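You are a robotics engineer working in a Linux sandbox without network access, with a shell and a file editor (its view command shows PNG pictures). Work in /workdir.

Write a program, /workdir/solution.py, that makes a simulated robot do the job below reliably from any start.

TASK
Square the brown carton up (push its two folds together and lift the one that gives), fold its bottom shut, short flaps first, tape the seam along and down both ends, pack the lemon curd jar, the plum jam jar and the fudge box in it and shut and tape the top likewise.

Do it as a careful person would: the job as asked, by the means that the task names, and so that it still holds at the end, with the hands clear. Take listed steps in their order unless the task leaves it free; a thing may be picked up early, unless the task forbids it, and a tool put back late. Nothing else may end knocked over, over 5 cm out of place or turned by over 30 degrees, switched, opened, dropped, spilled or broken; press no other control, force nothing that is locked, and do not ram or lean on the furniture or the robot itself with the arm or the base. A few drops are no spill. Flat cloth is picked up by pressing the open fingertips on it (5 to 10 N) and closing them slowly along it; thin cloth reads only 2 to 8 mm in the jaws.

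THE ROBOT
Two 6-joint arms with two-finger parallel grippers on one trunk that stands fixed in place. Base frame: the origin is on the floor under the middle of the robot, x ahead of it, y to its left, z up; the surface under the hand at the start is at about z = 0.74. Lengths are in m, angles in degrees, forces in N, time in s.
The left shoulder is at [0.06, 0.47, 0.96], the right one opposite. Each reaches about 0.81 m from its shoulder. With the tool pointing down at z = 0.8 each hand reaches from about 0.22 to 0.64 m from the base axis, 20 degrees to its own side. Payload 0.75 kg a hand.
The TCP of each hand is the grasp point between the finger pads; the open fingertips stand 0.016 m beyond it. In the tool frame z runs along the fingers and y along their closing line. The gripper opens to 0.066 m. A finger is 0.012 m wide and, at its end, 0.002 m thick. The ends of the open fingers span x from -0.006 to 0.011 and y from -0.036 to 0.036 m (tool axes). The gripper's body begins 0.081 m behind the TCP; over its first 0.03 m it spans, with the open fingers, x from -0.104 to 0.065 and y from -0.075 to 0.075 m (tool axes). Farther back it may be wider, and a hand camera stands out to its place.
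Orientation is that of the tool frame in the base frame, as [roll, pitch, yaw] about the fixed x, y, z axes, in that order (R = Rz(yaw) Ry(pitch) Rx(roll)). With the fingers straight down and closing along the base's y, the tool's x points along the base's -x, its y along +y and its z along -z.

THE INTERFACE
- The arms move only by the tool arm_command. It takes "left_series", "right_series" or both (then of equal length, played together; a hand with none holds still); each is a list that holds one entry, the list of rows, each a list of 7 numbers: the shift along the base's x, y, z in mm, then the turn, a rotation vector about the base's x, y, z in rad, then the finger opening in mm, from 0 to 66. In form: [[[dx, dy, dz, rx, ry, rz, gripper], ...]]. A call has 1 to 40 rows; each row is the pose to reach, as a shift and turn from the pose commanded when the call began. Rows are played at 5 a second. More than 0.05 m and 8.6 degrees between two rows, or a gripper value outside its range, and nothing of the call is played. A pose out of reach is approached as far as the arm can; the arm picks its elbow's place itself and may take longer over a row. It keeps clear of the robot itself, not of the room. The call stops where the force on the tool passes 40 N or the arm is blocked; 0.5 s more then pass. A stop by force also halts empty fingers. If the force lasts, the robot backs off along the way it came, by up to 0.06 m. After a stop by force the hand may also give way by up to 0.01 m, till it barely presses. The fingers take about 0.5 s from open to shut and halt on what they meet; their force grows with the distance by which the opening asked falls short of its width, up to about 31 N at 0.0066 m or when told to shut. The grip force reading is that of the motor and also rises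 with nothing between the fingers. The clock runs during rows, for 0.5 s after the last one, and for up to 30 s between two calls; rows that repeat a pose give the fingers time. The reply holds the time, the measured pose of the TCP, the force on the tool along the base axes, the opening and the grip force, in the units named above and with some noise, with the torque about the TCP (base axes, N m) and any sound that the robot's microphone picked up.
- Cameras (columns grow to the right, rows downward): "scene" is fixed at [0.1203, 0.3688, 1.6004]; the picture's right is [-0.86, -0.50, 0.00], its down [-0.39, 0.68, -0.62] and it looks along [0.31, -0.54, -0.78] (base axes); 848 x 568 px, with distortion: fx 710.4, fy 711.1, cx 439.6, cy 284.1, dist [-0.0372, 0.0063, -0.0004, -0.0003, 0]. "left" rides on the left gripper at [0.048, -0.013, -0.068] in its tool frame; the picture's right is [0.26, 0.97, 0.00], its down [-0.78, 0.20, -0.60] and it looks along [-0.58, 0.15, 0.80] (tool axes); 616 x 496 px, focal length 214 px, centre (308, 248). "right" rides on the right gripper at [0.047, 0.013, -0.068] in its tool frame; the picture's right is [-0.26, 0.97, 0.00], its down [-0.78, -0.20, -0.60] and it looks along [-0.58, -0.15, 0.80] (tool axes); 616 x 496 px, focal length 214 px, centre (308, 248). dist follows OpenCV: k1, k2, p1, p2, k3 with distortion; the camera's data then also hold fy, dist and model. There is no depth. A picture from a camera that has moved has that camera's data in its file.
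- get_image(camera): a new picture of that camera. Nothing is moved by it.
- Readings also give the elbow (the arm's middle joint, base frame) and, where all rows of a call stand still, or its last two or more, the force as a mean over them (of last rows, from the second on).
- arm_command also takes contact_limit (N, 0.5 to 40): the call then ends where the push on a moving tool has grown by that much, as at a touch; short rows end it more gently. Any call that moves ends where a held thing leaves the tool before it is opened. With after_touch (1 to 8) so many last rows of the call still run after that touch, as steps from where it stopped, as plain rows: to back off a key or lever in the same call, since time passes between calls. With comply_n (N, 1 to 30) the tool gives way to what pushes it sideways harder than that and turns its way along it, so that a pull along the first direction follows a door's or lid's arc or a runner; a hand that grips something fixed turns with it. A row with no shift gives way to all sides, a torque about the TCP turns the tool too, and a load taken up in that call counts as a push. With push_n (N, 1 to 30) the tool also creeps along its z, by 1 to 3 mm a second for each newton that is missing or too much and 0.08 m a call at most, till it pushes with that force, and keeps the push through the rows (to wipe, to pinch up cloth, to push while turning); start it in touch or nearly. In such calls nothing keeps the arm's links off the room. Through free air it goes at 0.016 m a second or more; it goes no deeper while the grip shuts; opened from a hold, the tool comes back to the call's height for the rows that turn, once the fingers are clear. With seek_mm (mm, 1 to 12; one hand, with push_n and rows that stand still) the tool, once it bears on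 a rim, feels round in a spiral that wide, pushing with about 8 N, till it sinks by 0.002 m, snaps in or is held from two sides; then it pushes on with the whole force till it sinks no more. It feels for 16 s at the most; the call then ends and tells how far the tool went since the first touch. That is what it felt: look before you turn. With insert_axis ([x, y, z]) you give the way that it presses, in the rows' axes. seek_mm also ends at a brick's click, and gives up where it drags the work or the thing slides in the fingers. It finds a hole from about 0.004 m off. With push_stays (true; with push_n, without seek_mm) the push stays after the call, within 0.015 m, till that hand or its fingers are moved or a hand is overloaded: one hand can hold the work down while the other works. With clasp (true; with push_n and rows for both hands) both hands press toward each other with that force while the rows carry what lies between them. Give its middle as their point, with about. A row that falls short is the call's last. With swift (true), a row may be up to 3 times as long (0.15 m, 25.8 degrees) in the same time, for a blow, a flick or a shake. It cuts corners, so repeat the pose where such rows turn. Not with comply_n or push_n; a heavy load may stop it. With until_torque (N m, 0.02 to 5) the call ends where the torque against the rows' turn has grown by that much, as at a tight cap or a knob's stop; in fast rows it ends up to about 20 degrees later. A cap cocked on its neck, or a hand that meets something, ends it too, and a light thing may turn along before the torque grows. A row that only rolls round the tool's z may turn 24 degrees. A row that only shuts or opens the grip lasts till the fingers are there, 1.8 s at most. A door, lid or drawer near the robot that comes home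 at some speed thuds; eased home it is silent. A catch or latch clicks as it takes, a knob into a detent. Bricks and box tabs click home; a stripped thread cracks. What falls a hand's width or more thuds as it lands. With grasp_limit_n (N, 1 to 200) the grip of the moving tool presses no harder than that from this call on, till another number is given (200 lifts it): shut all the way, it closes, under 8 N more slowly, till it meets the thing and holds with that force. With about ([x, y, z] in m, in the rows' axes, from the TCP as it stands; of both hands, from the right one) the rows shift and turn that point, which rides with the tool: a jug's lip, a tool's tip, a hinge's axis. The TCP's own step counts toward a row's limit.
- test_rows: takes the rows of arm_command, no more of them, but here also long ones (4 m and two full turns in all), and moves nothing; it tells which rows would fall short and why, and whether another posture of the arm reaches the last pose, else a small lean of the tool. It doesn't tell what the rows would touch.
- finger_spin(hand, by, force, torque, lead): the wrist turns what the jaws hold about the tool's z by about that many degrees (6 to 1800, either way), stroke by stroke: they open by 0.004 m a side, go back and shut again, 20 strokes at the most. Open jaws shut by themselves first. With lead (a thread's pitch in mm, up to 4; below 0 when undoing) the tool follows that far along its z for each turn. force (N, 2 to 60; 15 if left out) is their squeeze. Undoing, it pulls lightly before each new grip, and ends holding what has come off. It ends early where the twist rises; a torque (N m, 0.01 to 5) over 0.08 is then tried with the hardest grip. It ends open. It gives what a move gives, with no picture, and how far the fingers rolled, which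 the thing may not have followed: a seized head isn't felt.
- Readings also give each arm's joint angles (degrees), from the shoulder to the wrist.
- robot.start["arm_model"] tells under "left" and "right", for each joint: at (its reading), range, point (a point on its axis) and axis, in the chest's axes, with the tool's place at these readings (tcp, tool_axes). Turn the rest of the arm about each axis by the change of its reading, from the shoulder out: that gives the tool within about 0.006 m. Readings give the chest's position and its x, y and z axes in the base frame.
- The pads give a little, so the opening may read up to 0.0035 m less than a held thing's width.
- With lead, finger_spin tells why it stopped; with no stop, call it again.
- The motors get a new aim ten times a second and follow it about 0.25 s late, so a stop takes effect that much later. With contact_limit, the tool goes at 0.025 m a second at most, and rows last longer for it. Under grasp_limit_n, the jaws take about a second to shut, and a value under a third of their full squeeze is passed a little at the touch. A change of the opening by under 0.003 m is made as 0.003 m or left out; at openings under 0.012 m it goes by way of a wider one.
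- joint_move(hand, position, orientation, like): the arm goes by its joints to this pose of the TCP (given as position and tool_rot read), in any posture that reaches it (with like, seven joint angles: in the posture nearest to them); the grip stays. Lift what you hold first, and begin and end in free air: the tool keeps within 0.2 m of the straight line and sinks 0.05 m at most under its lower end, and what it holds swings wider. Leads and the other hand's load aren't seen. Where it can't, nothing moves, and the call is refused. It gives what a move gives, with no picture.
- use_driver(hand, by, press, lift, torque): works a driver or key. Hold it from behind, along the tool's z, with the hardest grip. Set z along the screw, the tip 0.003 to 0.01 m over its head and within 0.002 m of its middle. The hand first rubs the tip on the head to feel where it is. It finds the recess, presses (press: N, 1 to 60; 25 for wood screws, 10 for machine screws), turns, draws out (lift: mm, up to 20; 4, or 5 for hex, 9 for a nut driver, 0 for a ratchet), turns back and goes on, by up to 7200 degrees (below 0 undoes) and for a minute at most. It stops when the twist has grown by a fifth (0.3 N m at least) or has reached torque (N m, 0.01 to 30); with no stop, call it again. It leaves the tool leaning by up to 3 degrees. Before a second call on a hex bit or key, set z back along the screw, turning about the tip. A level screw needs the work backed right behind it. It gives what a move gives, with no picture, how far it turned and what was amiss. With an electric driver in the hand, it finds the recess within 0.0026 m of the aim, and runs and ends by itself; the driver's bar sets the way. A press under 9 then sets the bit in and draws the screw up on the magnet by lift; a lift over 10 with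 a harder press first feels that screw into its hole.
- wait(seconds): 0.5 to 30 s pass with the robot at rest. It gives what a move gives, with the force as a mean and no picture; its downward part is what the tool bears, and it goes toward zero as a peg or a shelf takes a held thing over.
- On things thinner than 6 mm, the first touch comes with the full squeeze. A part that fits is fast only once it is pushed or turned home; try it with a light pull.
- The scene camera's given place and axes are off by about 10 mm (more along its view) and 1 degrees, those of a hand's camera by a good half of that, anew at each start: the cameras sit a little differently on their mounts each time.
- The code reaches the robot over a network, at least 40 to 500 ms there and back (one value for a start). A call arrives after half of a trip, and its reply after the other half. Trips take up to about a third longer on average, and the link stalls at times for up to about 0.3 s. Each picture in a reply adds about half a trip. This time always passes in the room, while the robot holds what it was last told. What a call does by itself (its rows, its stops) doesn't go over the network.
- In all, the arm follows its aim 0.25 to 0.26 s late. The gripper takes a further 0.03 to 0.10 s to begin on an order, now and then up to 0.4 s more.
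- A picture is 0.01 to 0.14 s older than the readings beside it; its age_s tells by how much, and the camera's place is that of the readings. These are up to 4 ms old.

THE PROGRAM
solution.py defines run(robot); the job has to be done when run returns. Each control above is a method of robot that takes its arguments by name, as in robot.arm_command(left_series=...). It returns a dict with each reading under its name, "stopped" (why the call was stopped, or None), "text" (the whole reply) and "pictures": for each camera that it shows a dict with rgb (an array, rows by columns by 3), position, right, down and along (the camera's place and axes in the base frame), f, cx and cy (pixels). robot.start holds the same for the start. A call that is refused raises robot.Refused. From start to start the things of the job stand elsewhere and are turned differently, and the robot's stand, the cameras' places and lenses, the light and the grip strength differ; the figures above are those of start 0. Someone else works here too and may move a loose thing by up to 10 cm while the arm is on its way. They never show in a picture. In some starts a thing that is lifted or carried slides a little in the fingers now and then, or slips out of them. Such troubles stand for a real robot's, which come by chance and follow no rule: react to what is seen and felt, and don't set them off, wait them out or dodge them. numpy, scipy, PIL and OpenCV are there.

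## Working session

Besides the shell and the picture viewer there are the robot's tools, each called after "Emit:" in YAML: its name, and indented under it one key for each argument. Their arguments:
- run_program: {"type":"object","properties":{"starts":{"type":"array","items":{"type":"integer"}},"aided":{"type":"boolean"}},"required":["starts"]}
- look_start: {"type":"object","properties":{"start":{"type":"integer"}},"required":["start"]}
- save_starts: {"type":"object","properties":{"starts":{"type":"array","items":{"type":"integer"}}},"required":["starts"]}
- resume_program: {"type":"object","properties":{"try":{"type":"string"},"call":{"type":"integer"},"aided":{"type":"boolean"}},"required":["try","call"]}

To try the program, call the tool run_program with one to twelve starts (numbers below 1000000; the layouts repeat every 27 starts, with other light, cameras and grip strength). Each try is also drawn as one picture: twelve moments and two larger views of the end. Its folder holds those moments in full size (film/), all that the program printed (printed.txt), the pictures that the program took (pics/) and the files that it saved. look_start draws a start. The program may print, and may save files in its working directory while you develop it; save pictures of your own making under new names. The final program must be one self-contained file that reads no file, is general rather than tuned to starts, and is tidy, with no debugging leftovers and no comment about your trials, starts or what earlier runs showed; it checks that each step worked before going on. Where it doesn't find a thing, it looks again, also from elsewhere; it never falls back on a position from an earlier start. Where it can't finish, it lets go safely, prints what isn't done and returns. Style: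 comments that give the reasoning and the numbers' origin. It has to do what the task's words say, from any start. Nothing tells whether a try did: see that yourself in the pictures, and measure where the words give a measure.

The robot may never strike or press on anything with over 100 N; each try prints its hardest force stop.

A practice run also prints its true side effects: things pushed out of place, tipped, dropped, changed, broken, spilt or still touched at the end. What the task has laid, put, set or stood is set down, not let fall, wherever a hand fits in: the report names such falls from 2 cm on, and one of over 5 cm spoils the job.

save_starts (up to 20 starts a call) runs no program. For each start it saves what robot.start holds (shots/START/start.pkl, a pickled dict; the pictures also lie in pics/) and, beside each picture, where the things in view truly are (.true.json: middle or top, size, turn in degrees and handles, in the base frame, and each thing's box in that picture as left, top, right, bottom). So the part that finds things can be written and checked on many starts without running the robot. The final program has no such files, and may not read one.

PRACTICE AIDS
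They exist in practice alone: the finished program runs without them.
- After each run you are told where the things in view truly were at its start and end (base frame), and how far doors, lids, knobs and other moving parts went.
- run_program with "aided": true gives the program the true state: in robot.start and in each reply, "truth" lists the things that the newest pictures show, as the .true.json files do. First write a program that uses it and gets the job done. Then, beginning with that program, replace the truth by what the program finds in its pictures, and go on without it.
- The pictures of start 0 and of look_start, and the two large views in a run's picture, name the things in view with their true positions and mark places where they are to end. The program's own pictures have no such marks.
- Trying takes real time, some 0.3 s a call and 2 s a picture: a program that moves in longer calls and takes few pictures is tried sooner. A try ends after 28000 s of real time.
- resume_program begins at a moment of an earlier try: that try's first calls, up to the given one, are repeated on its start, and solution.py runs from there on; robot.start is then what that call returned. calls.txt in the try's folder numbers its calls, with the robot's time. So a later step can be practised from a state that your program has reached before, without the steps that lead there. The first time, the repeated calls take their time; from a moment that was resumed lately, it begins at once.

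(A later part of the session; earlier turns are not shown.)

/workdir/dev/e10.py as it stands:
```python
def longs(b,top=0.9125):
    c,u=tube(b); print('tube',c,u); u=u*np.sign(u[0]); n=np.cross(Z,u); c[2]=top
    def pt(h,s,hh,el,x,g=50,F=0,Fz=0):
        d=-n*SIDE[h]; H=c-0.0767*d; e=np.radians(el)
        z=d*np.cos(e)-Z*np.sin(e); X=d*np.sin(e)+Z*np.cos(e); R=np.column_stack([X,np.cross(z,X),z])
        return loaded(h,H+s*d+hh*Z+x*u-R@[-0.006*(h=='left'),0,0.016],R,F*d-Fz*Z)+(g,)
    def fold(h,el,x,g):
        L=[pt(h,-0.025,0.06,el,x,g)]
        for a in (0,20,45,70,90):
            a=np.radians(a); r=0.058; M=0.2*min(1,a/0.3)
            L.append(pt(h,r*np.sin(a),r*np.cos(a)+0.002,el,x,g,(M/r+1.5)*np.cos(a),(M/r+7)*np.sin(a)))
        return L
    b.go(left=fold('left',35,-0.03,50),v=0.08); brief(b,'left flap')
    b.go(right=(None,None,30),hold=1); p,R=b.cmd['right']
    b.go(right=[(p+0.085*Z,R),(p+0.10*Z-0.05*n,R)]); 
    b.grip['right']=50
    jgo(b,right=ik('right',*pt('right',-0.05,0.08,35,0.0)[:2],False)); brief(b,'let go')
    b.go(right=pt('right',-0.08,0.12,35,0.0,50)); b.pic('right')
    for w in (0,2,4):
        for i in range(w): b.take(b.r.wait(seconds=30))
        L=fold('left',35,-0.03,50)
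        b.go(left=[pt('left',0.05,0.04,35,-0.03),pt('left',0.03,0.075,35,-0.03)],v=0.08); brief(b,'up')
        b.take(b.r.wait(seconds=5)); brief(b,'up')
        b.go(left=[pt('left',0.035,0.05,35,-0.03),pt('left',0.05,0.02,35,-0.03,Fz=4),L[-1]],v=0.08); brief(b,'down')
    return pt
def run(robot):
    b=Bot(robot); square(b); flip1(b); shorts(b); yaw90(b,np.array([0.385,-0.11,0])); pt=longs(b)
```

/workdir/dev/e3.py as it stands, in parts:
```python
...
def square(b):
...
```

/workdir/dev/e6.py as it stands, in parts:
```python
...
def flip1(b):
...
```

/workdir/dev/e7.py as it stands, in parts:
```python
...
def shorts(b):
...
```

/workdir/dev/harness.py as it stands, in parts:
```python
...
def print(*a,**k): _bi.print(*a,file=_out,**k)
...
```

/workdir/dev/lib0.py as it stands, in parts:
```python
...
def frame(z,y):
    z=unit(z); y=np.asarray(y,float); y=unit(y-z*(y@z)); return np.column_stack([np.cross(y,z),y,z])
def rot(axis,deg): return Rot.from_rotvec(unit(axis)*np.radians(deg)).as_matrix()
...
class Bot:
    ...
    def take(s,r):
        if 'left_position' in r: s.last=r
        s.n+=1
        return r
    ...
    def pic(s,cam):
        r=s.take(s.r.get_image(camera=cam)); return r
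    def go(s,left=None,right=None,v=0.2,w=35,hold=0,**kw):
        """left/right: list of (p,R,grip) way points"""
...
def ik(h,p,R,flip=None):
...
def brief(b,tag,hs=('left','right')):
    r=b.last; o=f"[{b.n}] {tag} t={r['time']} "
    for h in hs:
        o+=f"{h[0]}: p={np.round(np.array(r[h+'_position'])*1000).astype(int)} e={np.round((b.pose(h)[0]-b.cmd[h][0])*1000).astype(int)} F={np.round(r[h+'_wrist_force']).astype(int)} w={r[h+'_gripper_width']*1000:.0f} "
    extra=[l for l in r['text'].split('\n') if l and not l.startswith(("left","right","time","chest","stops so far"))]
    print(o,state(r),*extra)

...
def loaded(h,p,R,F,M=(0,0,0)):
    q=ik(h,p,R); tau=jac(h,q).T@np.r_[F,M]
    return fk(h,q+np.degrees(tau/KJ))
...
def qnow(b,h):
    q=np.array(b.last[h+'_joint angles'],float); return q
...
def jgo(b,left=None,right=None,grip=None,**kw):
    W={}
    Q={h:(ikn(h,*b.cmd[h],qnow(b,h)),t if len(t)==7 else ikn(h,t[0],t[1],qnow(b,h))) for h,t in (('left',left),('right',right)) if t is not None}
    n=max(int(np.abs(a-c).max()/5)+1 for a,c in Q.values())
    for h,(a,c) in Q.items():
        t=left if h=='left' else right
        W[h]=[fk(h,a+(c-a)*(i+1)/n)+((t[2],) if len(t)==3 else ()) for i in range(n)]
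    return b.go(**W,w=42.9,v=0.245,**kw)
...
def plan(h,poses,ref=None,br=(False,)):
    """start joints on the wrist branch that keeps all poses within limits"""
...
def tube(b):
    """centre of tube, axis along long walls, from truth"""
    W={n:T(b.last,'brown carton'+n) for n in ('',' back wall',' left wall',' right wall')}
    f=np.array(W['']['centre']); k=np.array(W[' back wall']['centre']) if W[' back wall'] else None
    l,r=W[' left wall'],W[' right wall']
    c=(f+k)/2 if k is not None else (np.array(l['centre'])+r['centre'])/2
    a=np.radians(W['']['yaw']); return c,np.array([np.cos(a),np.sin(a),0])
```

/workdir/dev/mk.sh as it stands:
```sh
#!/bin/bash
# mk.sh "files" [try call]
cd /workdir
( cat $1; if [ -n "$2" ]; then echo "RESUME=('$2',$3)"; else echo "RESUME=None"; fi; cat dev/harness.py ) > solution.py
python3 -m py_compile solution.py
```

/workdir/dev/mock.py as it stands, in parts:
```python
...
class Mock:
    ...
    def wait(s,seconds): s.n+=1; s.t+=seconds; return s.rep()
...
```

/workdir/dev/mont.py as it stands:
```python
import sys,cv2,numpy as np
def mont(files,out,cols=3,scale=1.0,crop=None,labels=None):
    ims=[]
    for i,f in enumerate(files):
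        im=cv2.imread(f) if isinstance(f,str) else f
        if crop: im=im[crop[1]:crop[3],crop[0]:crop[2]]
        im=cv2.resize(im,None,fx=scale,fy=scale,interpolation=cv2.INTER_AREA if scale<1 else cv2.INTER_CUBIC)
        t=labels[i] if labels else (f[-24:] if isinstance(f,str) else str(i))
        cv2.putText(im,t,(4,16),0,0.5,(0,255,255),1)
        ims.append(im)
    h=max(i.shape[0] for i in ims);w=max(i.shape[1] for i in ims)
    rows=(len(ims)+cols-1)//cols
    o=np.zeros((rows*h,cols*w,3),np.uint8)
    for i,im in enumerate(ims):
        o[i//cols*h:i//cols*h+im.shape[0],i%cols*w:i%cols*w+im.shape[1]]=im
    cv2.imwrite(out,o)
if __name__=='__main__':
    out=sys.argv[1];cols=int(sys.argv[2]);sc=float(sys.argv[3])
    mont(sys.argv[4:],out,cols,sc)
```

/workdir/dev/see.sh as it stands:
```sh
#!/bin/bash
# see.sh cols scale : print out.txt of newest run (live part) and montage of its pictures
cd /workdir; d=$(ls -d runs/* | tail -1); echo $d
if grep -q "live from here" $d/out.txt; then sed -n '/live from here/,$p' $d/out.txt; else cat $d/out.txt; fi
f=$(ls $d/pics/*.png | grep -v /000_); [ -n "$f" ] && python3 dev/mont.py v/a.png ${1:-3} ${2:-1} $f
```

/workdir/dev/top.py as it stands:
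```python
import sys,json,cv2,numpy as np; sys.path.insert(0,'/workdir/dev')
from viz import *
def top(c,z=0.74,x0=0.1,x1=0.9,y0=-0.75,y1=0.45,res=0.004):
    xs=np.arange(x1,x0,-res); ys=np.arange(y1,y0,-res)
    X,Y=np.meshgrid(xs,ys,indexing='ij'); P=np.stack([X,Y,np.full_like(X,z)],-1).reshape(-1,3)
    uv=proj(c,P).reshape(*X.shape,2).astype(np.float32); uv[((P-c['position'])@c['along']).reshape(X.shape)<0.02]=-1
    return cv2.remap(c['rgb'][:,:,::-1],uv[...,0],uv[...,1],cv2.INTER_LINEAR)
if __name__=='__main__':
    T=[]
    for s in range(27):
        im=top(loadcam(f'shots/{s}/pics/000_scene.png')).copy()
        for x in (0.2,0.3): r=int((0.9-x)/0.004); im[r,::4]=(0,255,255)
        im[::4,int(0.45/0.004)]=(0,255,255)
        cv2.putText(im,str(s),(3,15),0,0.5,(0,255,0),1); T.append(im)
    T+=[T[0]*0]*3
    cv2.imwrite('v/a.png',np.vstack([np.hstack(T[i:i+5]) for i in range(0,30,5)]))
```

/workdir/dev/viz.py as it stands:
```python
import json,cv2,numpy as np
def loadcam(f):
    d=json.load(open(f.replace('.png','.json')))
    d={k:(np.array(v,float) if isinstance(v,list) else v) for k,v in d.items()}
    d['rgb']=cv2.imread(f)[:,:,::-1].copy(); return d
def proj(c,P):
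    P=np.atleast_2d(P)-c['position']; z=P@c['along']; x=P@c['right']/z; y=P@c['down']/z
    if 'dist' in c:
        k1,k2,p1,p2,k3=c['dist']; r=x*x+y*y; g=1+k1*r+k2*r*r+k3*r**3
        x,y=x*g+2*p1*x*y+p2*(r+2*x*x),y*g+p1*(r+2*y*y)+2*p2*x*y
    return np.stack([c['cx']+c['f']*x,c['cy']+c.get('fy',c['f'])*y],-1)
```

Emit:
resume_program:
  try: "033_start11"
  call: 67
  aided: true

```text
start 11: the program ran to its end; ended at 328 s after 17 calls; force stops 0; side effects: gift carton back bottom is still touched; picture: runs/035_start11/film.png
truly, at the start (base frame, m): brown carton middle [0.494, -0.057, 0.742], turned -88.0 degrees; lemon curd jar middle [0.336, 0.157, 0.772], turned 67.0 degrees; brown carton inside top [0.452, -0.058, 0.818], turned -88.0 degrees; plum jam jar middle [0.69, 0.217, 0.772], turned 40.0 degrees; fudge box middle [0.558, 0.223, 0.757], turned 90.0 degrees; brown carton left bottom flap middle [0.411, -0.029, 0.748], turned to 0.0 degrees (shut 90.0, open 0.0); brown carton front bottom flap middle [0.408, -0.06, 0.742], turned to 0.0 degrees (shut 90.0, open 0.0); brown carton back bottom flap middle [0.413, -0.209, 0.751], turned to 0.0 degrees (shut 90.0, open 0.0); brown carton left wall middle [0.493, -0.027, 0.748], turned to 2.0 degrees (shut 90.0, open 0.0); brown carton right bottom flap middle [0.418, -0.239, 0.744], turned to -0.0 degrees (shut 90.0, open 0.0); brown carton back wall middle [0.499, -0.207, 0.751], turned to 178.0 degrees (shut 90.0, open 0.0); brown carton left top flap middle [0.576, -0.024, 0.748], turned to 0.0 degrees (shut 90.0, open 0.0); brown carton right wall middle [0.5, -0.237, 0.744], turned to 2.0 degrees (shut 90.0, open 0.0); brown carton front top flap middle [0.581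, -0.054, 0.742], turned to 0.0 degrees (shut 90.0, open 0.0); brown carton back top flap middle [0.586, -0.204, 0.751], turned to 0.0 degrees (shut 90.0, open 0.0)
truly, at the end (base frame, m): brown carton middle [0.395, -0.2, 0.864], turned 3.0 degrees; lemon curd jar middle [0.336, 0.157, 0.772], turned 67.0 degrees; brown carton inside top [0.391, -0.123, 0.906], turned 3.0 degrees; plum jam jar middle [0.69, 0.217, 0.772], turned 40.0 degrees; fudge box middle [0.558, 0.223, 0.757], turned 90.0 degrees; brown carton back bottom flap middle [0.396, -0.084, 0.912], turned to 90.4 degrees (shut 90.0, open 0.0); brown carton left bottom flap middle [0.326, -0.128, 0.905], turned to 94.9 degrees (shut 90.0, open 0.0); brown carton back wall middle [0.394, -0.046, 0.864], turned to 92.6 degrees (shut 90.0, open 0.0); brown carton left wall middle [0.288, -0.129, 0.864], turned to 87.4 degrees (shut 90.0, open 0.0); brown carton right bottom flap middle [0.463, -0.118, 0.906], turned to 93.5 degrees (shut 90.0, open 0.0); brown carton front bottom flap middle [0.395, -0.199, 0.95], turned to 1.0 degrees (shut 90.0, open 0.0); brown carton back top flap middle [0.394, -0.048, 0.778], turned to 2.0 degrees (shut 90.0, open 0.0); brown carton right wall middle [0.501, -0.117, 0.864], turned to 87.4 degrees (shut 90.0, open 0.0); brown carton left top flap middle [0.288, -0.129, 0.781], turned to -0.0 degrees (shut 90.0, open 0.0); brown carton front top flap middle [0.395, -0.199, 0.778], turned to 0.9 degrees (shut 90.0, open 0.0); brown carton right top flap middle [0.501, -0.118, 0.781], turned to -0.0 degrees (shut 90.0, open 0.0)
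truly, parts that move: brown carton left bottom flap turns from 90 (shut) to 0 (open) degrees: 0 at the start, 0 to 95.1 on the way, 94.9 at the end; brown carton front bottom flap turns from 90 (shut) to 0 (open) degrees: 0 at the start, 0 to 3 on the way, 1 at the end; brown carton back bottom flap turns from 90 (shut) to 0 (open) degrees: 0 at the start, 0 to 90.4 on the way, 90.4 at the end; brown carton left wall turns from 90 (shut) to 0 (open) degrees: 2 at the start, 2 to 87.5 on the way, 87.4 at the end; brown carton right bottom flap turns from 90 (shut) to 0 (open) degrees: -0 at the start, -0 to 93.5 on the way, 93.5 at the end; brown carton back wall turns from 90 (shut) to 0 (open) degrees: 178 at the start, 92.5 to 178 on the way, 92.6 at the end; brown carton left top flap turns from 90 (shut) to 0 (open) degrees: 0 at the start, 0 to 0 on the way, -0 at the end; brown carton right wall turns from 90 (shut) to 0 (open) degrees: 2 at the start, 2 to 87.5 on the way, 87.4 at the end
```

```bash
cd /workdir; bash dev/see.sh 4 0.8
```

```text
runs/035_start11
======== live from here
[67] let go t=113.3 l: p=[361 -86 922] e=[ 6 -6 31] F=[ 0  2 15] w=50 r: p=[ 402 -253 1000] e=[ 3  1 -2] F=[ 8  1 -2] w=50  C[0.394, -0.193, 0.864] yaw3.0 tilt90 bbf=90 lbf=95 fbf=1 lw=87 rbf=94 rw=87 
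[70] up t=116.9 l: p=[361 -63 991] e=[  3  -4 -10] F=[ 5 -8 -2] w=50 r: p=[ 403 -282 1037] e=[ 2  1 -5] F=[ 0  0 -4] w=50  C[0.394, -0.197, 0.864] yaw3.0 tilt90 bbf=53 lbf=95 fbf=1 rbf=94 lw=87 rw=87 
[71] up t=122.5 l: p=[361 -62 991] e=[  2  -3 -10] F=[ 7 -8 -2] w=50 r: p=[ 403 -283 1038] e=[ 3  1 -3] F=[ 2  0 -2] w=50  C[0.394, -0.197, 0.864] yaw3.0 tilt90 bbf=53 lbf=95 fbf=1 rbf=94 lw=87 rw=87 
[72] down t=124.7 l: p=[361 -86 922] e=[ 6 -5 31] F=[-2  5 15] w=50 r: p=[ 403 -283 1039] e=[ 3  1 -3] F=[ 2  0 -3] w=50  C[0.394, -0.196, 0.864] yaw3.0 tilt90 bbf=90 lbf=95 lw=87 rbf=94 fbf=1 rw=87 
[75] up t=188.0 l: p=[362 -63 991] e=[  3  -4 -11] F=[ 6 -8 -2] w=50 r: p=[ 403 -283 1042] e=[3 1 1] F=[ 1  0 -1] w=50  C[0.395, -0.199, 0.864] yaw3.0 tilt90 bbf=53 lbf=95 fbf=1 rbf=94 lw=87 rw=87 
[76] up t=193.6 l: p=[362 -62 991] e=[  3  -3 -10] F=[ 5 -6 -1] w=50 r: p=[ 403 -283 1042] e=[3 1 1] F=[0 0 0] w=50  C[0.395, -0.199, 0.864] yaw3.0 tilt90 bbf=53 lbf=95 fbf=1 rbf=94 lw=87 rw=87 
[77] down t=195.8 l: p=[361 -86 922] e=[ 6 -5 31] F=[-2  3 16] w=50 r: p=[ 403 -283 1042] e=[3 1 1] F=[ 1  0 -1] w=50  C[0.395, -0.198, 0.864] yaw3.0 tilt90 bbf=90 lbf=95 lw=87 rbf=94 fbf=1 rw=87 btf=2 
[82] up t=320.3 l: p=[362 -62 991] e=[  3  -3 -11] F=[ 6 -8 -3] w=50 r: p=[ 403 -283 1043] e=[3 0 1] F=[0 0 0] w=50  C[0.396, -0.201, 0.864] yaw3.0 tilt90 bbf=53 lbf=95 rbf=94 lw=87 rw=87 
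[83] up t=325.9 l: p=[362 -62 991] e=[  3  -3 -11] F=[ 6 -6 -2] w=50 r: p=[ 403 -283 1043] e=[3 0 1] F=[0 0 1] w=50  C[0.396, -0.201, 0.864] yaw3.0 tilt90 bbf=53 lbf=95 rbf=94 lw=87 rw=87 
[84] down t=328.2 l: p=[361 -85 922] e=[ 6 -4 31] F=[-2  4 16] w=50 r: p=[ 403 -283 1043] e=[3 0 1] F=[0 0 0] w=50  C[0.395, -0.2, 0.864] yaw3.0 tilt90 bbf=90 lbf=95 lw=87 rbf=94 btf=2 rw=87 
```

```bash
cd /workdir; cat > dev/e8.py <<'E'
def yaw90(b,goal):
    c,u=tube(b); n=np.cross(Z,u); print('tube',c,u)
    p=c-0.0767*n; p[2]=0.935; R=frame(-Z,n)
    W=[]
    for f in np.linspace(0,1,12):
        Q=rot(Z,f*(-3-180+np.degrees(np.arctan2(n[0],n[1])))); cc=c+(goal-c)*f; q=cc+Q@(p-c); q[2]=p[2]; W.append((q,Q@R))
    e=np.radians(50); Rr=frame([0,np.cos(e),-np.sin(e)],[0,1,0])
    b.grip['left']=40; b.grip['right']=66
    print(ik('left',*W[0],False),ik('left',*W[-1],False),qnow(b,'left'),qnow(b,'right'),ik('right',np.array([0.36,-0.30,1.0]),Rr,False))
    jgo(b,right=ik('right',np.array([0.36,-0.30,1.0]),Rr,False),left=plan('left',[(p+0.085*Z,R)]+W,qnow(b,'left'))); brief(b,'over')
    b.go(left=(p,R,40),v=0.1); brief(b,'down')
    b.go(left=(None,R,0),hold=2); brief(b,'shut')
    b.go(left=W,v=0.1,w=30); brief(b,'turned'); b.pic('scene'); b.take(b.r.wait(seconds=0.5))
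def longs(b,top=0.9125):
    c,u=tube(b); print('tube',c,u); u=u*np.sign(u[0]); n=np.cross(Z,u); c[2]=top
    def pt(s,hh,el,x,g=50,F=0,Fz=0):
        d=-n; H=c-0.0767*d; e=np.radians(el)
        z=d*np.cos(e)-Z*np.sin(e); X=d*np.sin(e)+Z*np.cos(e); R=np.column_stack([X,np.cross(z,X),z])
        return loaded('left',H+s*d+hh*Z+x*u-R@[-0.006,0,0.016],R,F*d-Fz*Z)+(g,)
    def rt(s,hh,x,F=0,Fz=0,el=50):
        d=n; H=c-0.0767*d; e=np.radians(el); R=frame(d*np.cos(e)-Z*np.sin(e),d)
        return loaded('right',H+s*d+hh*Z+x*u-R@[0.0025,0.033,0.016],R,F*d-Fz*Z)+(66,)
    def arc(rs):
        L=[(-0.025,0.06,0,0)]
        for a,r in zip((0,20,45,70,90),rs):
            a=np.radians(a); M=0.22*min(1,a/0.3)
            L.append((r*np.sin(a),r*np.cos(a)+0.002,(M/r+1)*np.cos(a),(M/r+2)*np.sin(a)))
        return L
    x=-0.04
    b.go(right=[rt(s,hh,x,F,Fz) for s,hh,F,Fz in arc((0.058,0.058,0.058,0.051,0.05))],v=0.08); brief(b,'right flap')
    b.pic('scene')
    b.go(left=(None,None,30),hold=1); p,R=b.cmd['left']
    b.go(left=[(p+0.085*Z,R),(p+0.10*Z+0.05*n,R)]); 
    b.grip['left']=50
    jgo(b,left=ik('left',*pt(-0.05,0.08,35,x)[:2],False)); brief(b,'let go')
    b.go(left=[pt(s,hh,35,x,50,F,Fz) for s,hh,F,Fz in arc((0.058,)*5)],v=0.08); brief(b,'left flap')
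    b.pic('scene'); b.pic('left')
    b.go(left=[pt(0.06,0.008,28,x,Fz=3),pt(0.097,0.008,24,x,Fz=3)],v=0.08); brief(b,'across')
    b.go(left=pt(0.097,0.002,24,x,Fz=8),v=0.08); brief(b,'press')
    b.go(right=[rt(0.02,0.03,x),rt(-0.06,0.11,x)]); brief(b,'off')
    b.pic('scene'); b.pic('left'); b.pic('right'); b.take(b.r.wait(seconds=0.5))
    return pt
def run(robot):
    b=Bot(robot); square(b); flip1(b); shorts(b); yaw90(b,np.array([0.39,-0.10,0])); longs(b)
E
bash dev/mk.sh "dev/lib0.py dev/e3.py dev/e6.py dev/e7.py dev/e8.py" 030_start11 56
```

```text
(no output)
```

Emit:
resume_program:
  try: "030_start11"
  call: 56
  aided: true

```text
start 11: the program ran to its end; ended at 82 s after 0 calls; force stops 0; side effects: none; picture: runs/036_start11/film.png
truly, at the start (base frame, m): brown carton middle [0.494, -0.057, 0.742], turned -88.0 degrees; lemon curd jar middle [0.336, 0.157, 0.772], turned 67.0 degrees; brown carton inside top [0.452, -0.058, 0.818], turned -88.0 degrees; plum jam jar middle [0.69, 0.217, 0.772], turned 40.0 degrees; fudge box middle [0.558, 0.223, 0.757], turned 90.0 degrees; brown carton left bottom flap middle [0.411, -0.029, 0.748], turned to 0.0 degrees (shut 90.0, open 0.0); brown carton front bottom flap middle [0.408, -0.06, 0.742], turned to 0.0 degrees (shut 90.0, open 0.0); brown carton back bottom flap middle [0.413, -0.209, 0.751], turned to 0.0 degrees (shut 90.0, open 0.0); brown carton left wall middle [0.493, -0.027, 0.748], turned to 2.0 degrees (shut 90.0, open 0.0); brown carton right bottom flap middle [0.418, -0.239, 0.744], turned to -0.0 degrees (shut 90.0, open 0.0); brown carton back wall middle [0.499, -0.207, 0.751], turned to 178.0 degrees (shut 90.0, open 0.0); brown carton left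 top flap middle [0.576, -0.024, 0.748], turned to 0.0 degrees (shut 90.0, open 0.0); brown carton right wall middle [0.5, -0.237, 0.744], turned to 2.0 degrees (shut 90.0, open 0.0); brown carton front top flap middle [0.581, -0.054, 0.742], turned to 0.0 degrees (shut 90.0, open 0.0); brown carton back top flap middle [0.586, -0.204, 0.751], turned to 0.0 degrees (shut 90.0, open 0.0)
truly, at the end (base frame, m): brown carton middle [0.315, -0.065, 0.864], turned -94.0 degrees; lemon curd jar middle [0.336, 0.157, 0.772], turned 67.0 degrees; brown carton inside top [0.391, -0.07, 0.906], turned -94.0 degrees; plum jam jar middle [0.69, 0.217, 0.772], turned 40.0 degrees; fudge box middle [0.558, 0.223, 0.757], turned 90.0 degrees; brown carton left bottom flap middle [0.394, -0.004, 0.905], turned to 95.2 degrees (shut 90.0, open 0.0); brown carton right bottom flap middle [0.388, -0.142, 0.906], turned to 93.6 degrees (shut 90.0, open 0.0); brown carton left wall middle [0.398, 0.034, 0.864], turned to 87.9 degrees (shut 90.0, open 0.0); brown carton right wall middle [0.384, -0.179, 0.864], turned to 87.9 degrees (shut 90.0, open 0.0); brown carton back bottom flap middle [0.468, -0.08, 0.95], turned to 0.2 degrees (shut 90.0, open 0.0); brown carton front bottom flap middle [0.315, -0.065, 0.95], turned to 0.1 degrees (shut 90.0, open 0.0); brown carton back wall middle [0.468, -0.08, 0.864], turned to 92.1 degrees (shut 90.0, open 0.0); brown carton right top flap middle [0.384, -0.179, 0.782], turned to -0.0 degrees (shut 90.0, open 0.0); brown carton left top flap middle [0.398, 0.034, 0.782], turned to -0.0 degrees (shut 90.0, open 0.0); brown carton back top flap middle [0.468, -0.08, 0.778], turned to 0.3 degrees (shut 90.0, open 0.0); brown carton front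 top flap middle [0.316, -0.065, 0.778], turned to 1.4 degrees (shut 90.0, open 0.0)
truly, parts that move: brown carton left bottom flap turns from 90 (shut) to 0 (open) degrees: 0 at the start, 0 to 95.2 on the way, 95.2 at the end; brown carton front bottom flap turns from 90 (shut) to 0 (open) degrees: 0 at the start, 0 to 0.1 on the way, 0.1 at the end; brown carton back bottom flap turns from 90 (shut) to 0 (open) degrees: 0 at the start, 0 to 0.2 on the way, 0.2 at the end; brown carton left wall turns from 90 (shut) to 0 (open) degrees: 2 at the start, 2 to 87.9 on the way, 87.9 at the end; brown carton right bottom flap turns from 90 (shut) to 0 (open) degrees: -0 at the start, -0 to 93.6 on the way, 93.6 at the end; brown carton back wall turns from 90 (shut) to 0 (open) degrees: 178 at the start, 92.1 to 178 on the way, 92.1 at the end; brown carton left top flap turns from 90 (shut) to 0 (open) degrees: 0 at the start, 0 to 0 on the way, -0 at the end; brown carton right wall turns from 90 (shut) to 0 (open) degrees: 2 at the start, 2 to 87.9 on the way, 87.9 at the end
gs(b)
                                                  ~~~~~^^^^^^^^^^^^^^^^^^^^^^^^^^^^
  File "solution.py", line 318, in yaw90
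    jgo(b,right=ik('right',np.array([0.36,-0.30,1.0]),Rr,False),left=plan('left',[(p+0.085*Z,R)]+W,qnow(b,'left'))); brief(b,'over')
                                                                     ~~~~^^^^^^^^^^^^^^^^^^^^^^^^^^^^^^^^^^^^^^^^^
  File "solution.py", line 170, in plan
    if q is None: raise RuntimeError(f'{h} reach {poses[0][0]}')
                  ^^^^^^^^^^^^^^^^^^^^^^^^^^^^^^^^^^^^^^^^^^^^^^
RuntimeError: left reach [ 0.315  -0.0671  1.02  ]
```

```bash
cd /workdir; bash dev/see.sh 4 0.7
```

```text
runs/036_start11
======== live from here
tube [ 0.3915 -0.0725  0.864 ] [-0.0698 -0.9976  0.    ]
None None [46.7 23.   0.  65.9  1.1 78.5 42.9] [31.9  1.6  0.  96.1  3.5 70.4 33.2] [  7.9013  -6.7062   0.     118.6224  43.2126  68.4137  -8.7981]
Traceback (most recent call last):
  File "solution.py", line 404, in run
    try: _run(REC)
         ~~~~^^^^^
  File "solution.py", line 352, in run
    b=Bot(robot); square(b); flip1(b); shorts(b); yaw90(b,np.array([0.39,-0.10,0])); longs(b)
                                                  ~~~~~^^^^^^^^^^^^^^^^^^^^^^^^^^^^
  File "solution.py", line 318, in yaw90
    jgo(b,right=ik('right',np.array([0.36,-0.30,1.0]),Rr,False),left=plan('left',[(p+0.085*Z,R)]+W,qnow(b,'left'))); brief(b,'over')
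                                                                     ~~~~^^^^^^^^^^^^^^^^^^^^^^^^^^^^^^^^^^^^^^^^^
  File "solution.py", line 170, in plan
    if q is None: raise RuntimeError(f'{h} reach {poses[0][0]}')
                  ^^^^^^^^^^^^^^^^^^^^^^^^^^^^^^^^^^^^^^^^^^^^^^
RuntimeError: left reach [ 0.315  -0.0671  1.02  ]
```

View /workdir/v/a.png

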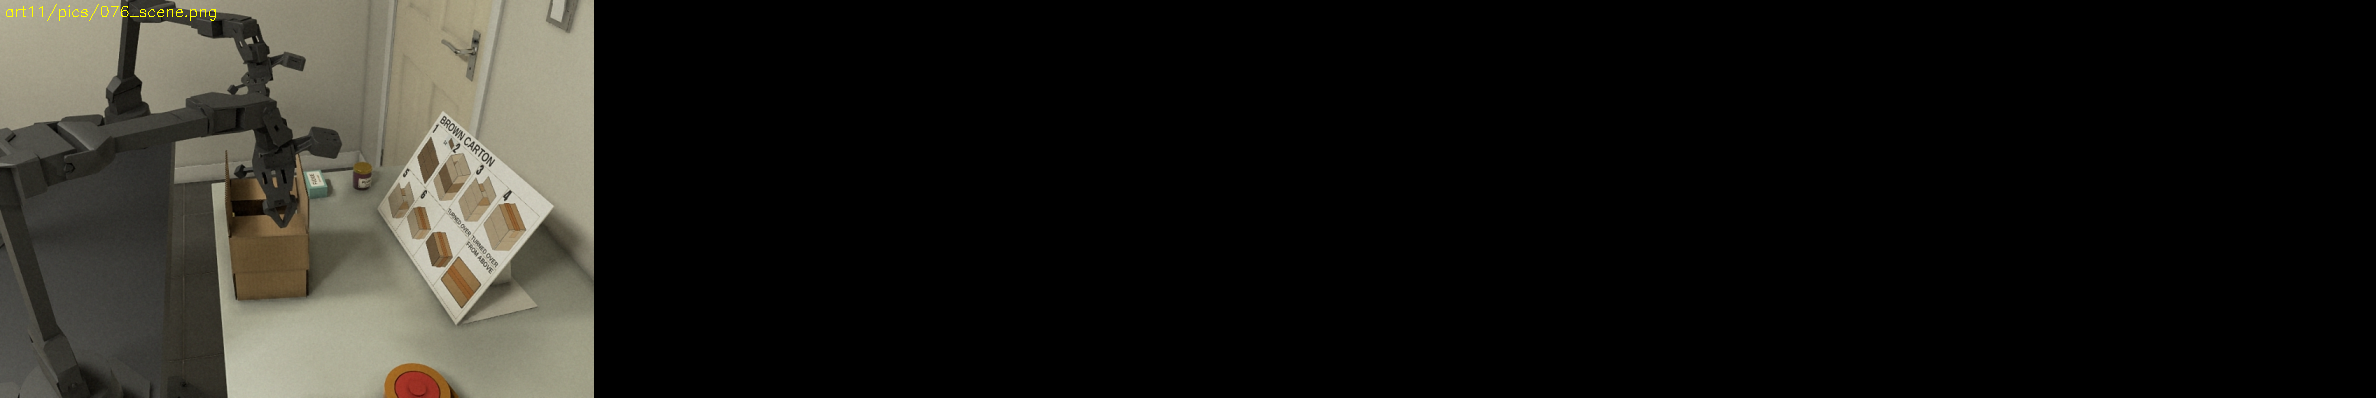

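```bash
cd /workdir; python3 - <<'E'
import sys; sys.path.insert(0,'dev')
from top import *
T=[]
for s in range(27):
    im=top(loadcam(f'shots/{s}/pics/000_scene.png'),x0=0.1,x1=1.0,y0=-0.9,y1=0.7,res=0.004).copy()
    l=top(loadcam(f'shots/{s}/pics/000_left.png'),x0=0.1,x1=1.0,y0=-0.9,y1=0.7,res=0.004)
    m=im.sum(2)==0; im[m]=l[m]
    for x in (0.2,0.4,0.6): r=int((1.0-x)/0.004); im[r,::4]=(0,255,255)
    for y in (0.4,0.2,0,-0.2): im[::4,int((0.7-y)/0.004)]=(0,255,255)
    cv2.putText(im,str(s),(3,15),0,0.5,(0,255,0),1); T.append(im)
T+=[T[0]*0]*3
cv2.imwrite('v/a.png',np.vstack([np.hstack(T[i:i+5]) for i in range(0,30,5)]))
E
```

```text
(no output)
```

View /workdir/v/a.png

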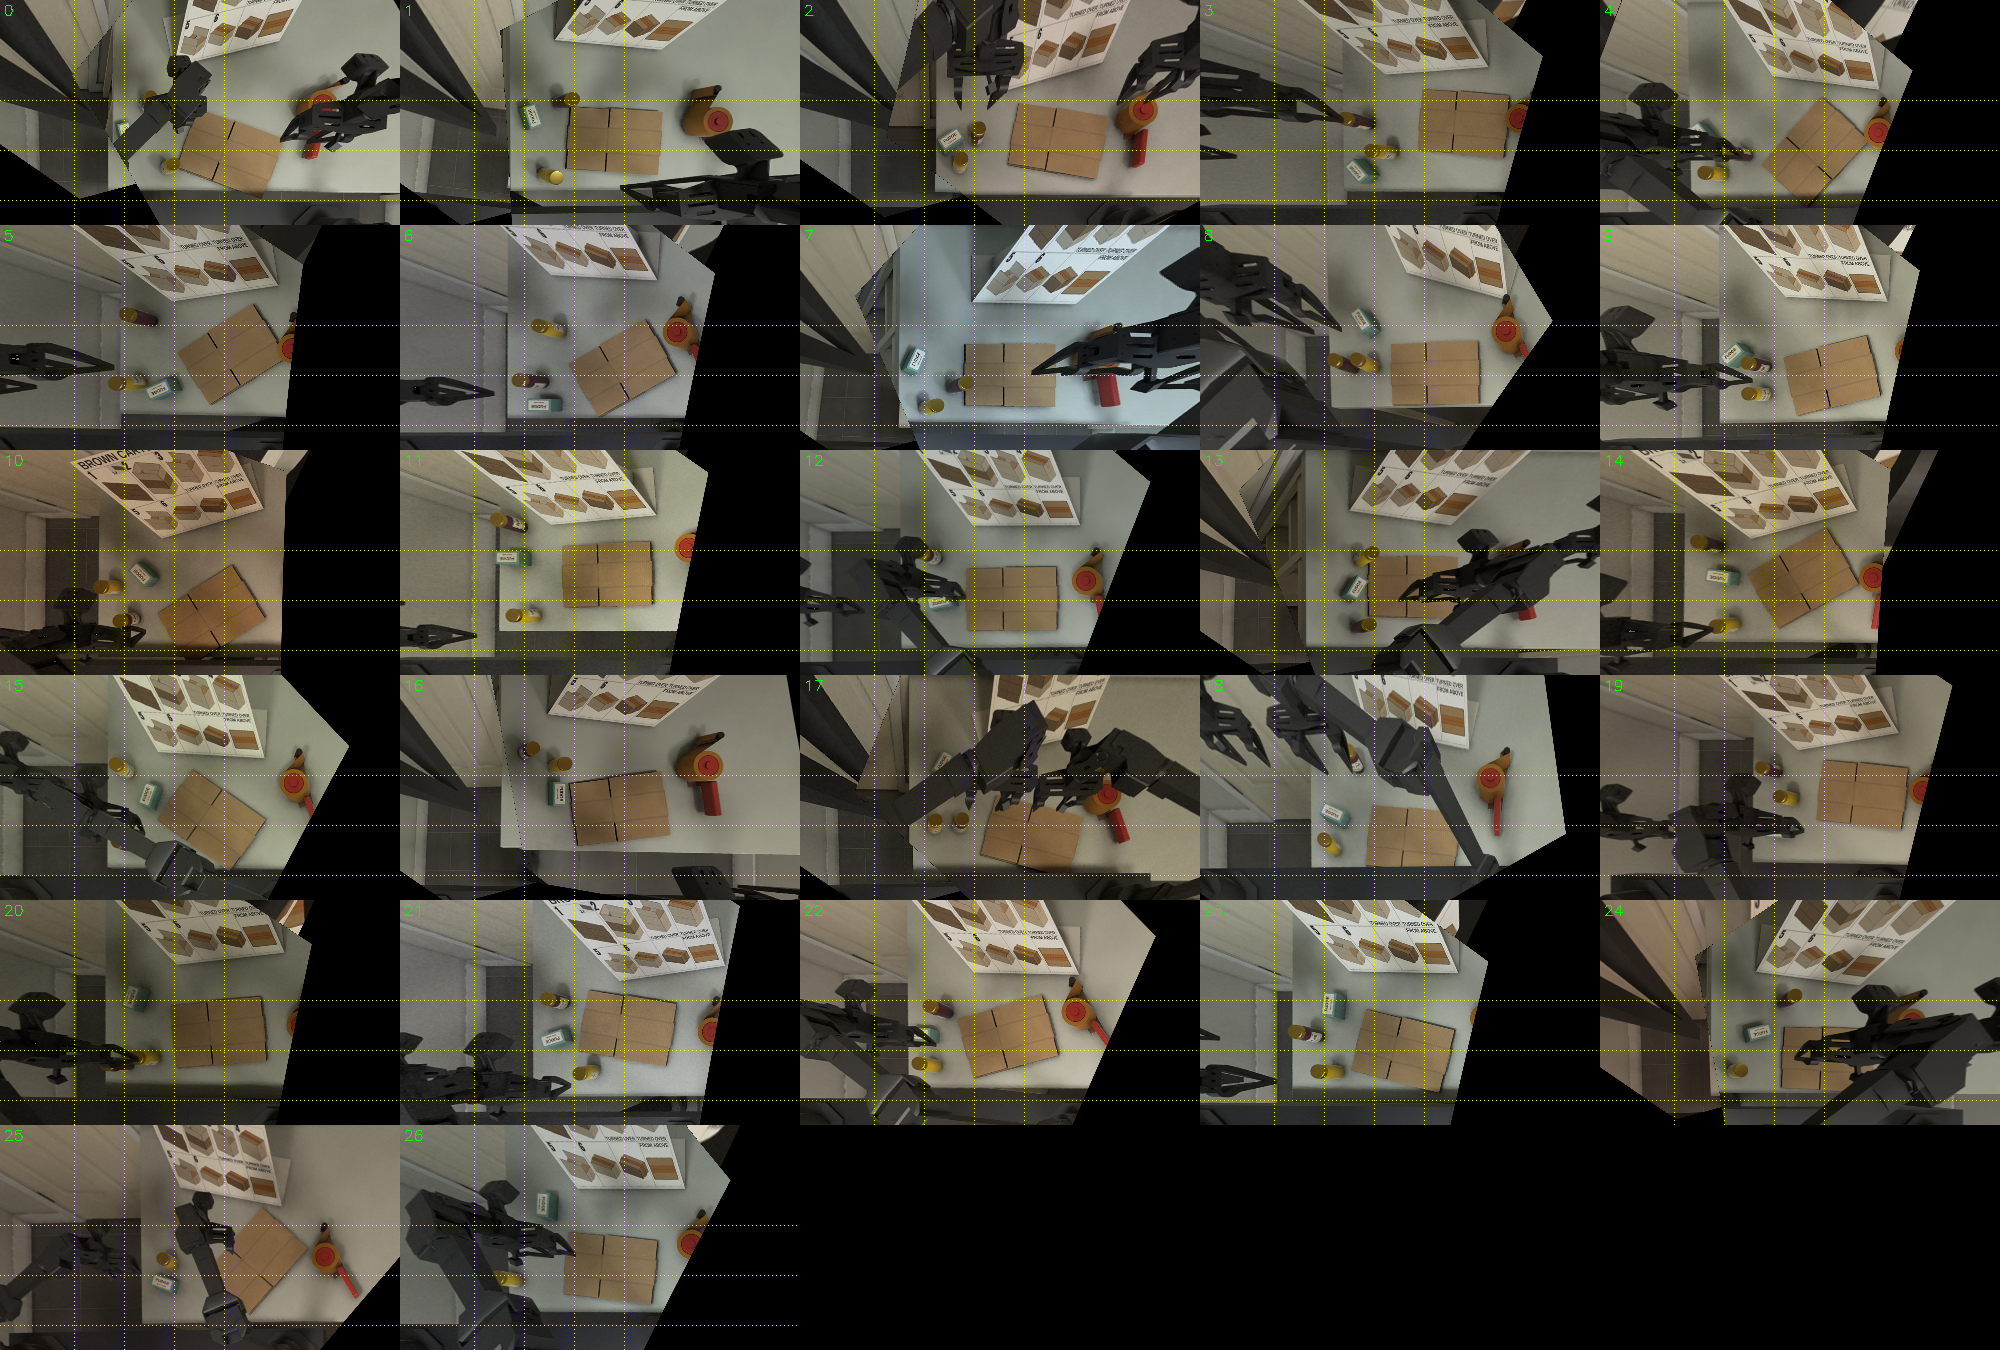

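```bash
cd /workdir; python3 - <<'E'
s=open('dev/e8.py').read()
a=s.index('def longs')
s='''def yaw90(b,goal):
    c,u=tube(b); n=np.cross(Z,u); print('tube',c,u)
    p=c-0.0767*n; p[2]=0.935; R=frame(-Z,-n)
    W=[]
    for f in np.linspace(0,1,12):
        Q=rot(Z,f*(4+np.degrees(np.arctan2(n[0],n[1])))); cc=c+(goal-c)*f; q=cc+Q@(p-c); q[2]=p[2]; W.append((q,Q@R))
    e=np.radians(40); L=frame([0,-np.cos(e),-np.sin(e)],[-1,0,0])
    b.grip['right']=40
    jgo(b,left=ik('left',np.array([0.38,0.13,1.05]),L,False),right=plan('right',[(p+0.085*Z,R)]+W,qnow(b,'right'))); brief(b,'over')
    b.go(right=(p,R,40),v=0.1); brief(b,'down')
    b.go(right=(None,R,0),hold=2); brief(b,'shut')
    d=b.cmd['right'][0]-p
    b.go(right=[(q+d,Q) for q,Q in W],v=0.1,w=30); brief(b,'turned'); b.pic('scene'); b.take(b.r.wait(seconds=0.5))
'''+s[a:]
s=s.replace("    x=-0.04\n","""    x=-0.04
    b.go(right=(None,None,30),hold=1); p,R=b.cmd['right']
    b.go(right=[(p+0.085*Z,R),(p+0.10*Z-0.05*n,R)]); 
    p=c+0.0767*n+x*u+0.025*Z; R=frame(-Z+0.6*u,-n); b.grip.update(left=40,right=66)
    print(ik('left',p+0.08*Z-0.03*u,R,False),qnow(b,'left'))
    jgo(b,left=ik('left',p+0.08*Z-0.03*u,R,False),right=ik('right',*rt(-0.05,0.08,x)[:2],False)); brief(b,'over')
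    b.go(left=(p,R,40),v=0.1); b.go(left=(p,R,0),hold=1); brief(b,'clamp')
""").replace("b.go(left=[(p+0.085*Z,R),(p+0.10*Z+0.05*n,R)])","b.go(left=[(p+0.08*Z-0.03*u,R),(p+0.09*Z+0.05*n-0.03*u,R)])").replace("[0.39,-0.10,0]","[0.385,-0.11,0]")
open('dev/e8.py','w').write(s)
E
bash dev/mk.sh "dev/lib0.py dev/e3.py dev/e6.py dev/e7.py dev/e8.py" 032_start11 62
```

```text
(no output)
```

Emit:
resume_program:
  try: "032_start11"
  call: 62
  aided: true

```text
start 11: the program ran to its end; ended at 135 s after 21 calls; force stops 0; side effects: gift carton front bottom is still touched; gift carton back bottom is still touched; picture: runs/037_start11/film.png
truly, at the start (base frame, m): brown carton middle [0.494, -0.057, 0.742], turned -88.0 degrees; lemon curd jar middle [0.336, 0.157, 0.772], turned 67.0 degrees; brown carton inside top [0.452, -0.058, 0.818], turned -88.0 degrees; plum jam jar middle [0.69, 0.217, 0.772], turned 40.0 degrees; fudge box middle [0.558, 0.223, 0.757], turned 90.0 degrees; brown carton left bottom flap middle [0.411, -0.029, 0.748], turned to 0.0 degrees (shut 90.0, open 0.0); brown carton front bottom flap middle [0.408, -0.06, 0.742], turned to 0.0 degrees (shut 90.0, open 0.0); brown carton back bottom flap middle [0.413, -0.209, 0.751], turned to 0.0 degrees (shut 90.0, open 0.0); brown carton left wall middle [0.493, -0.027, 0.748], turned to 2.0 degrees (shut 90.0, open 0.0); brown carton right bottom flap middle [0.418, -0.239, 0.744], turned to -0.0 degrees (shut 90.0, open 0.0); brown carton back wall middle [0.499, -0.207, 0.751], turned to 178.0 degrees (shut 90.0, open 0.0); brown carton left top flap middle [0.576, -0.024, 0.748], turned to 0.0 degrees (shut 90.0, open 0.0); brown carton right wall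 middle [0.5, -0.237, 0.744], turned to 2.0 degrees (shut 90.0, open 0.0); brown carton front top flap middle [0.581, -0.054, 0.742], turned to 0.0 degrees (shut 90.0, open 0.0); brown carton back top flap middle [0.586, -0.204, 0.751], turned to 0.0 degrees (shut 90.0, open 0.0)
truly, at the end (base frame, m): brown carton middle [0.395, -0.191, 0.864], turned 3.0 degrees; brown carton inside top [0.391, -0.114, 0.906], turned 3.0 degrees; plum jam jar middle [0.69, 0.217, 0.772], turned 40.0 degrees; fudge box middle [0.558, 0.223, 0.757], turned 90.0 degrees; brown carton left bottom flap middle [0.325, -0.119, 0.905], turned to 95.5 degrees (shut 90.0, open 0.0); brown carton front bottom flap middle [0.393, -0.153, 0.912], turned to 90.5 degrees (shut 90.0, open 0.0); brown carton back bottom flap middle [0.394, -0.075, 0.913], turned to 88.2 degrees (shut 90.0, open 0.0); brown carton left wall middle [0.287, -0.12, 0.864], turned to 88.1 degrees (shut 90.0, open 0.0); brown carton right bottom flap middle [0.462, -0.109, 0.906], turned to 93.5 degrees (shut 90.0, open 0.0); brown carton back wall middle [0.392, -0.037, 0.864], turned to 91.9 degrees (shut 90.0, open 0.0); brown carton right wall middle [0.5, -0.108, 0.864], turned to 88.1 degrees (shut 90.0, open 0.0); brown carton left top flap middle [0.287, -0.12, 0.781], turned to -0.0 degrees (shut 90.0, open 0.0); brown carton front top flap middle [0.395, -0.19, 0.778], turned to 1.3 degrees (shut 90.0, open 0.0); brown carton right top flap middle [0.5, -0.108, 0.782], turned to -0.0 degrees (shut 90.0, open 0.0); red tape gun middle [0.549, -0.487, 0.769], turned -13.0 degrees
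truly, parts that move: brown carton left bottom flap turns from 90 (shut) to 0 (open) degrees: 0 at the start, 0 to 95.5 on the way, 95.5 at the end; brown carton front bottom flap turns from 90 (shut) to 0 (open) degrees: 0 at the start, -0.4 to 90.5 on the way, 90.5 at the end; brown carton back bottom flap turns from 90 (shut) to 0 (open) degrees: 0 at the start, 0 to 90.4 on the way, 88.2 at the end; brown carton left wall turns from 90 (shut) to 0 (open) degrees: 2 at the start, 2 to 88.1 on the way, 88.1 at the end; brown carton right bottom flap turns from 90 (shut) to 0 (open) degrees: -0 at the start, -0 to 93.6 on the way, 93.5 at the end; brown carton back wall turns from 90 (shut) to 0 (open) degrees: 178 at the start, 91.9 to 178 on the way, 91.9 at the end; brown carton left top flap turns from 90 (shut) to 0 (open) degrees: 0 at the start, 0 to 0 on the way, -0 at the end; brown carton right wall turns from 90 (shut) to 0 (open) degrees: 2 at the start, 2 to 88.1 on the way, 88.1 at the end
```

```bash
cd /workdir; bash dev/see.sh 4 0.7
```

```text
runs/037_start11
======== live from here
tube [ 0.3915 -0.114   0.864 ] [0.9986 0.0523 0.    ]
[  73.2963   41.0033    0.       41.0055  -29.9901   89.9145 -105.8246] [ 30.9   5.2   0.   98.3  48.4  58.3 101.4]
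[66] over t=107.6 l: p=[ 320  -43 1020] e=[ 2 -2  2] F=[-5 14 -4] w=40 r: p=[ 366 -277  984] e=[3 1 0] F=[7 1 0] w=66  C[0.392, -0.191, 0.864] yaw3.0 tilt90 fbf=1 lbf=95 lw=87 rbf=94 rw=87 
[68] clamp t=110.4 l: p=[349 -40 938] e=[ 2 -1  0] F=[ 2 -8  3] w=2 r: p=[ 365 -277  984] e=[3 1 0] F=[6 2 0] w=66  C[0.393, -0.19, 0.864] yaw3.0 tilt90 bbf=1 lbf=95 fbf=1 lw=87 rbf=94 rw=87 
[69] right flap t=113.8 l: p=[350 -40 938] e=[2 0 0] F=[ 2 -4  3] w=2 r: p=[ 360 -178  910] e=[ 5  3 15] F=[ 1 -2 15] w=66  C[0.395, -0.189, 0.864] yaw3.0 tilt90 bbf=2 fbf=90 lbf=95 lw=88 rbf=94 rw=88 btf=1 
[73] let go t=125.7 l: p=[ 348   18 1001] e=[ 4 -2 -6] F=[ 7 -6 -2] w=50 r: p=[ 359 -177  910] e=[ 5  4 15] F=[ 2  0 13] w=66  C[0.395, -0.188, 0.864] yaw3.0 tilt90 fbf=90 lbf=95 bbf=1 lw=88 rbf=94 rw=88 btf=2 
[74] left flap t=128.9 l: p=[351 -86 922] e=[ 3 -2 15] F=[ 1 -1  7] w=50 r: p=[ 359 -177  910] e=[ 5  4 15] F=[ 0  0 13] w=66  C[0.395, -0.188, 0.864] yaw3.0 tilt90 lbf=95 fbf=90 bbf=90 lw=88 rbf=94 btf=2 rw=88 
[77] across t=130.8 l: p=[ 357 -118  925] e=[6 4 4] F=[-5  8  4] w=50 r: p=[ 359 -178  910] e=[ 5  4 15] F=[ 1 -1 14] w=66  C[0.395, -0.188, 0.864] yaw3.0 tilt90 lbf=95 fbf=90 bbf=84 lw=88 rbf=94 rw=88 btf=2 
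[78] press t=131.7 l: p=[ 358 -121  919] e=[ 7 -2 24] F=[-1  3 11] w=50 r: p=[ 359 -178  909] e=[ 5  4 15] F=[ 1 -1 12] w=66  C[0.395, -0.188, 0.864] yaw3.0 tilt90 lbf=95 fbf=90 bbf=88 lw=88 rbf=94 rw=88 btf=2 
[79] off t=133.3 l: p=[ 356 -122  919] e=[ 6 -3 24] F=[-2  2 12] w=50 r: p=[ 364 -286 1009] e=[ 1  1 -5] F=[ 0  0 -4] w=66  C[0.395, -0.191, 0.864] yaw3.0 tilt90 lbf=96 fbf=90 bbf=88 lw=88 rbf=94 rw=88 ftf=1 
```

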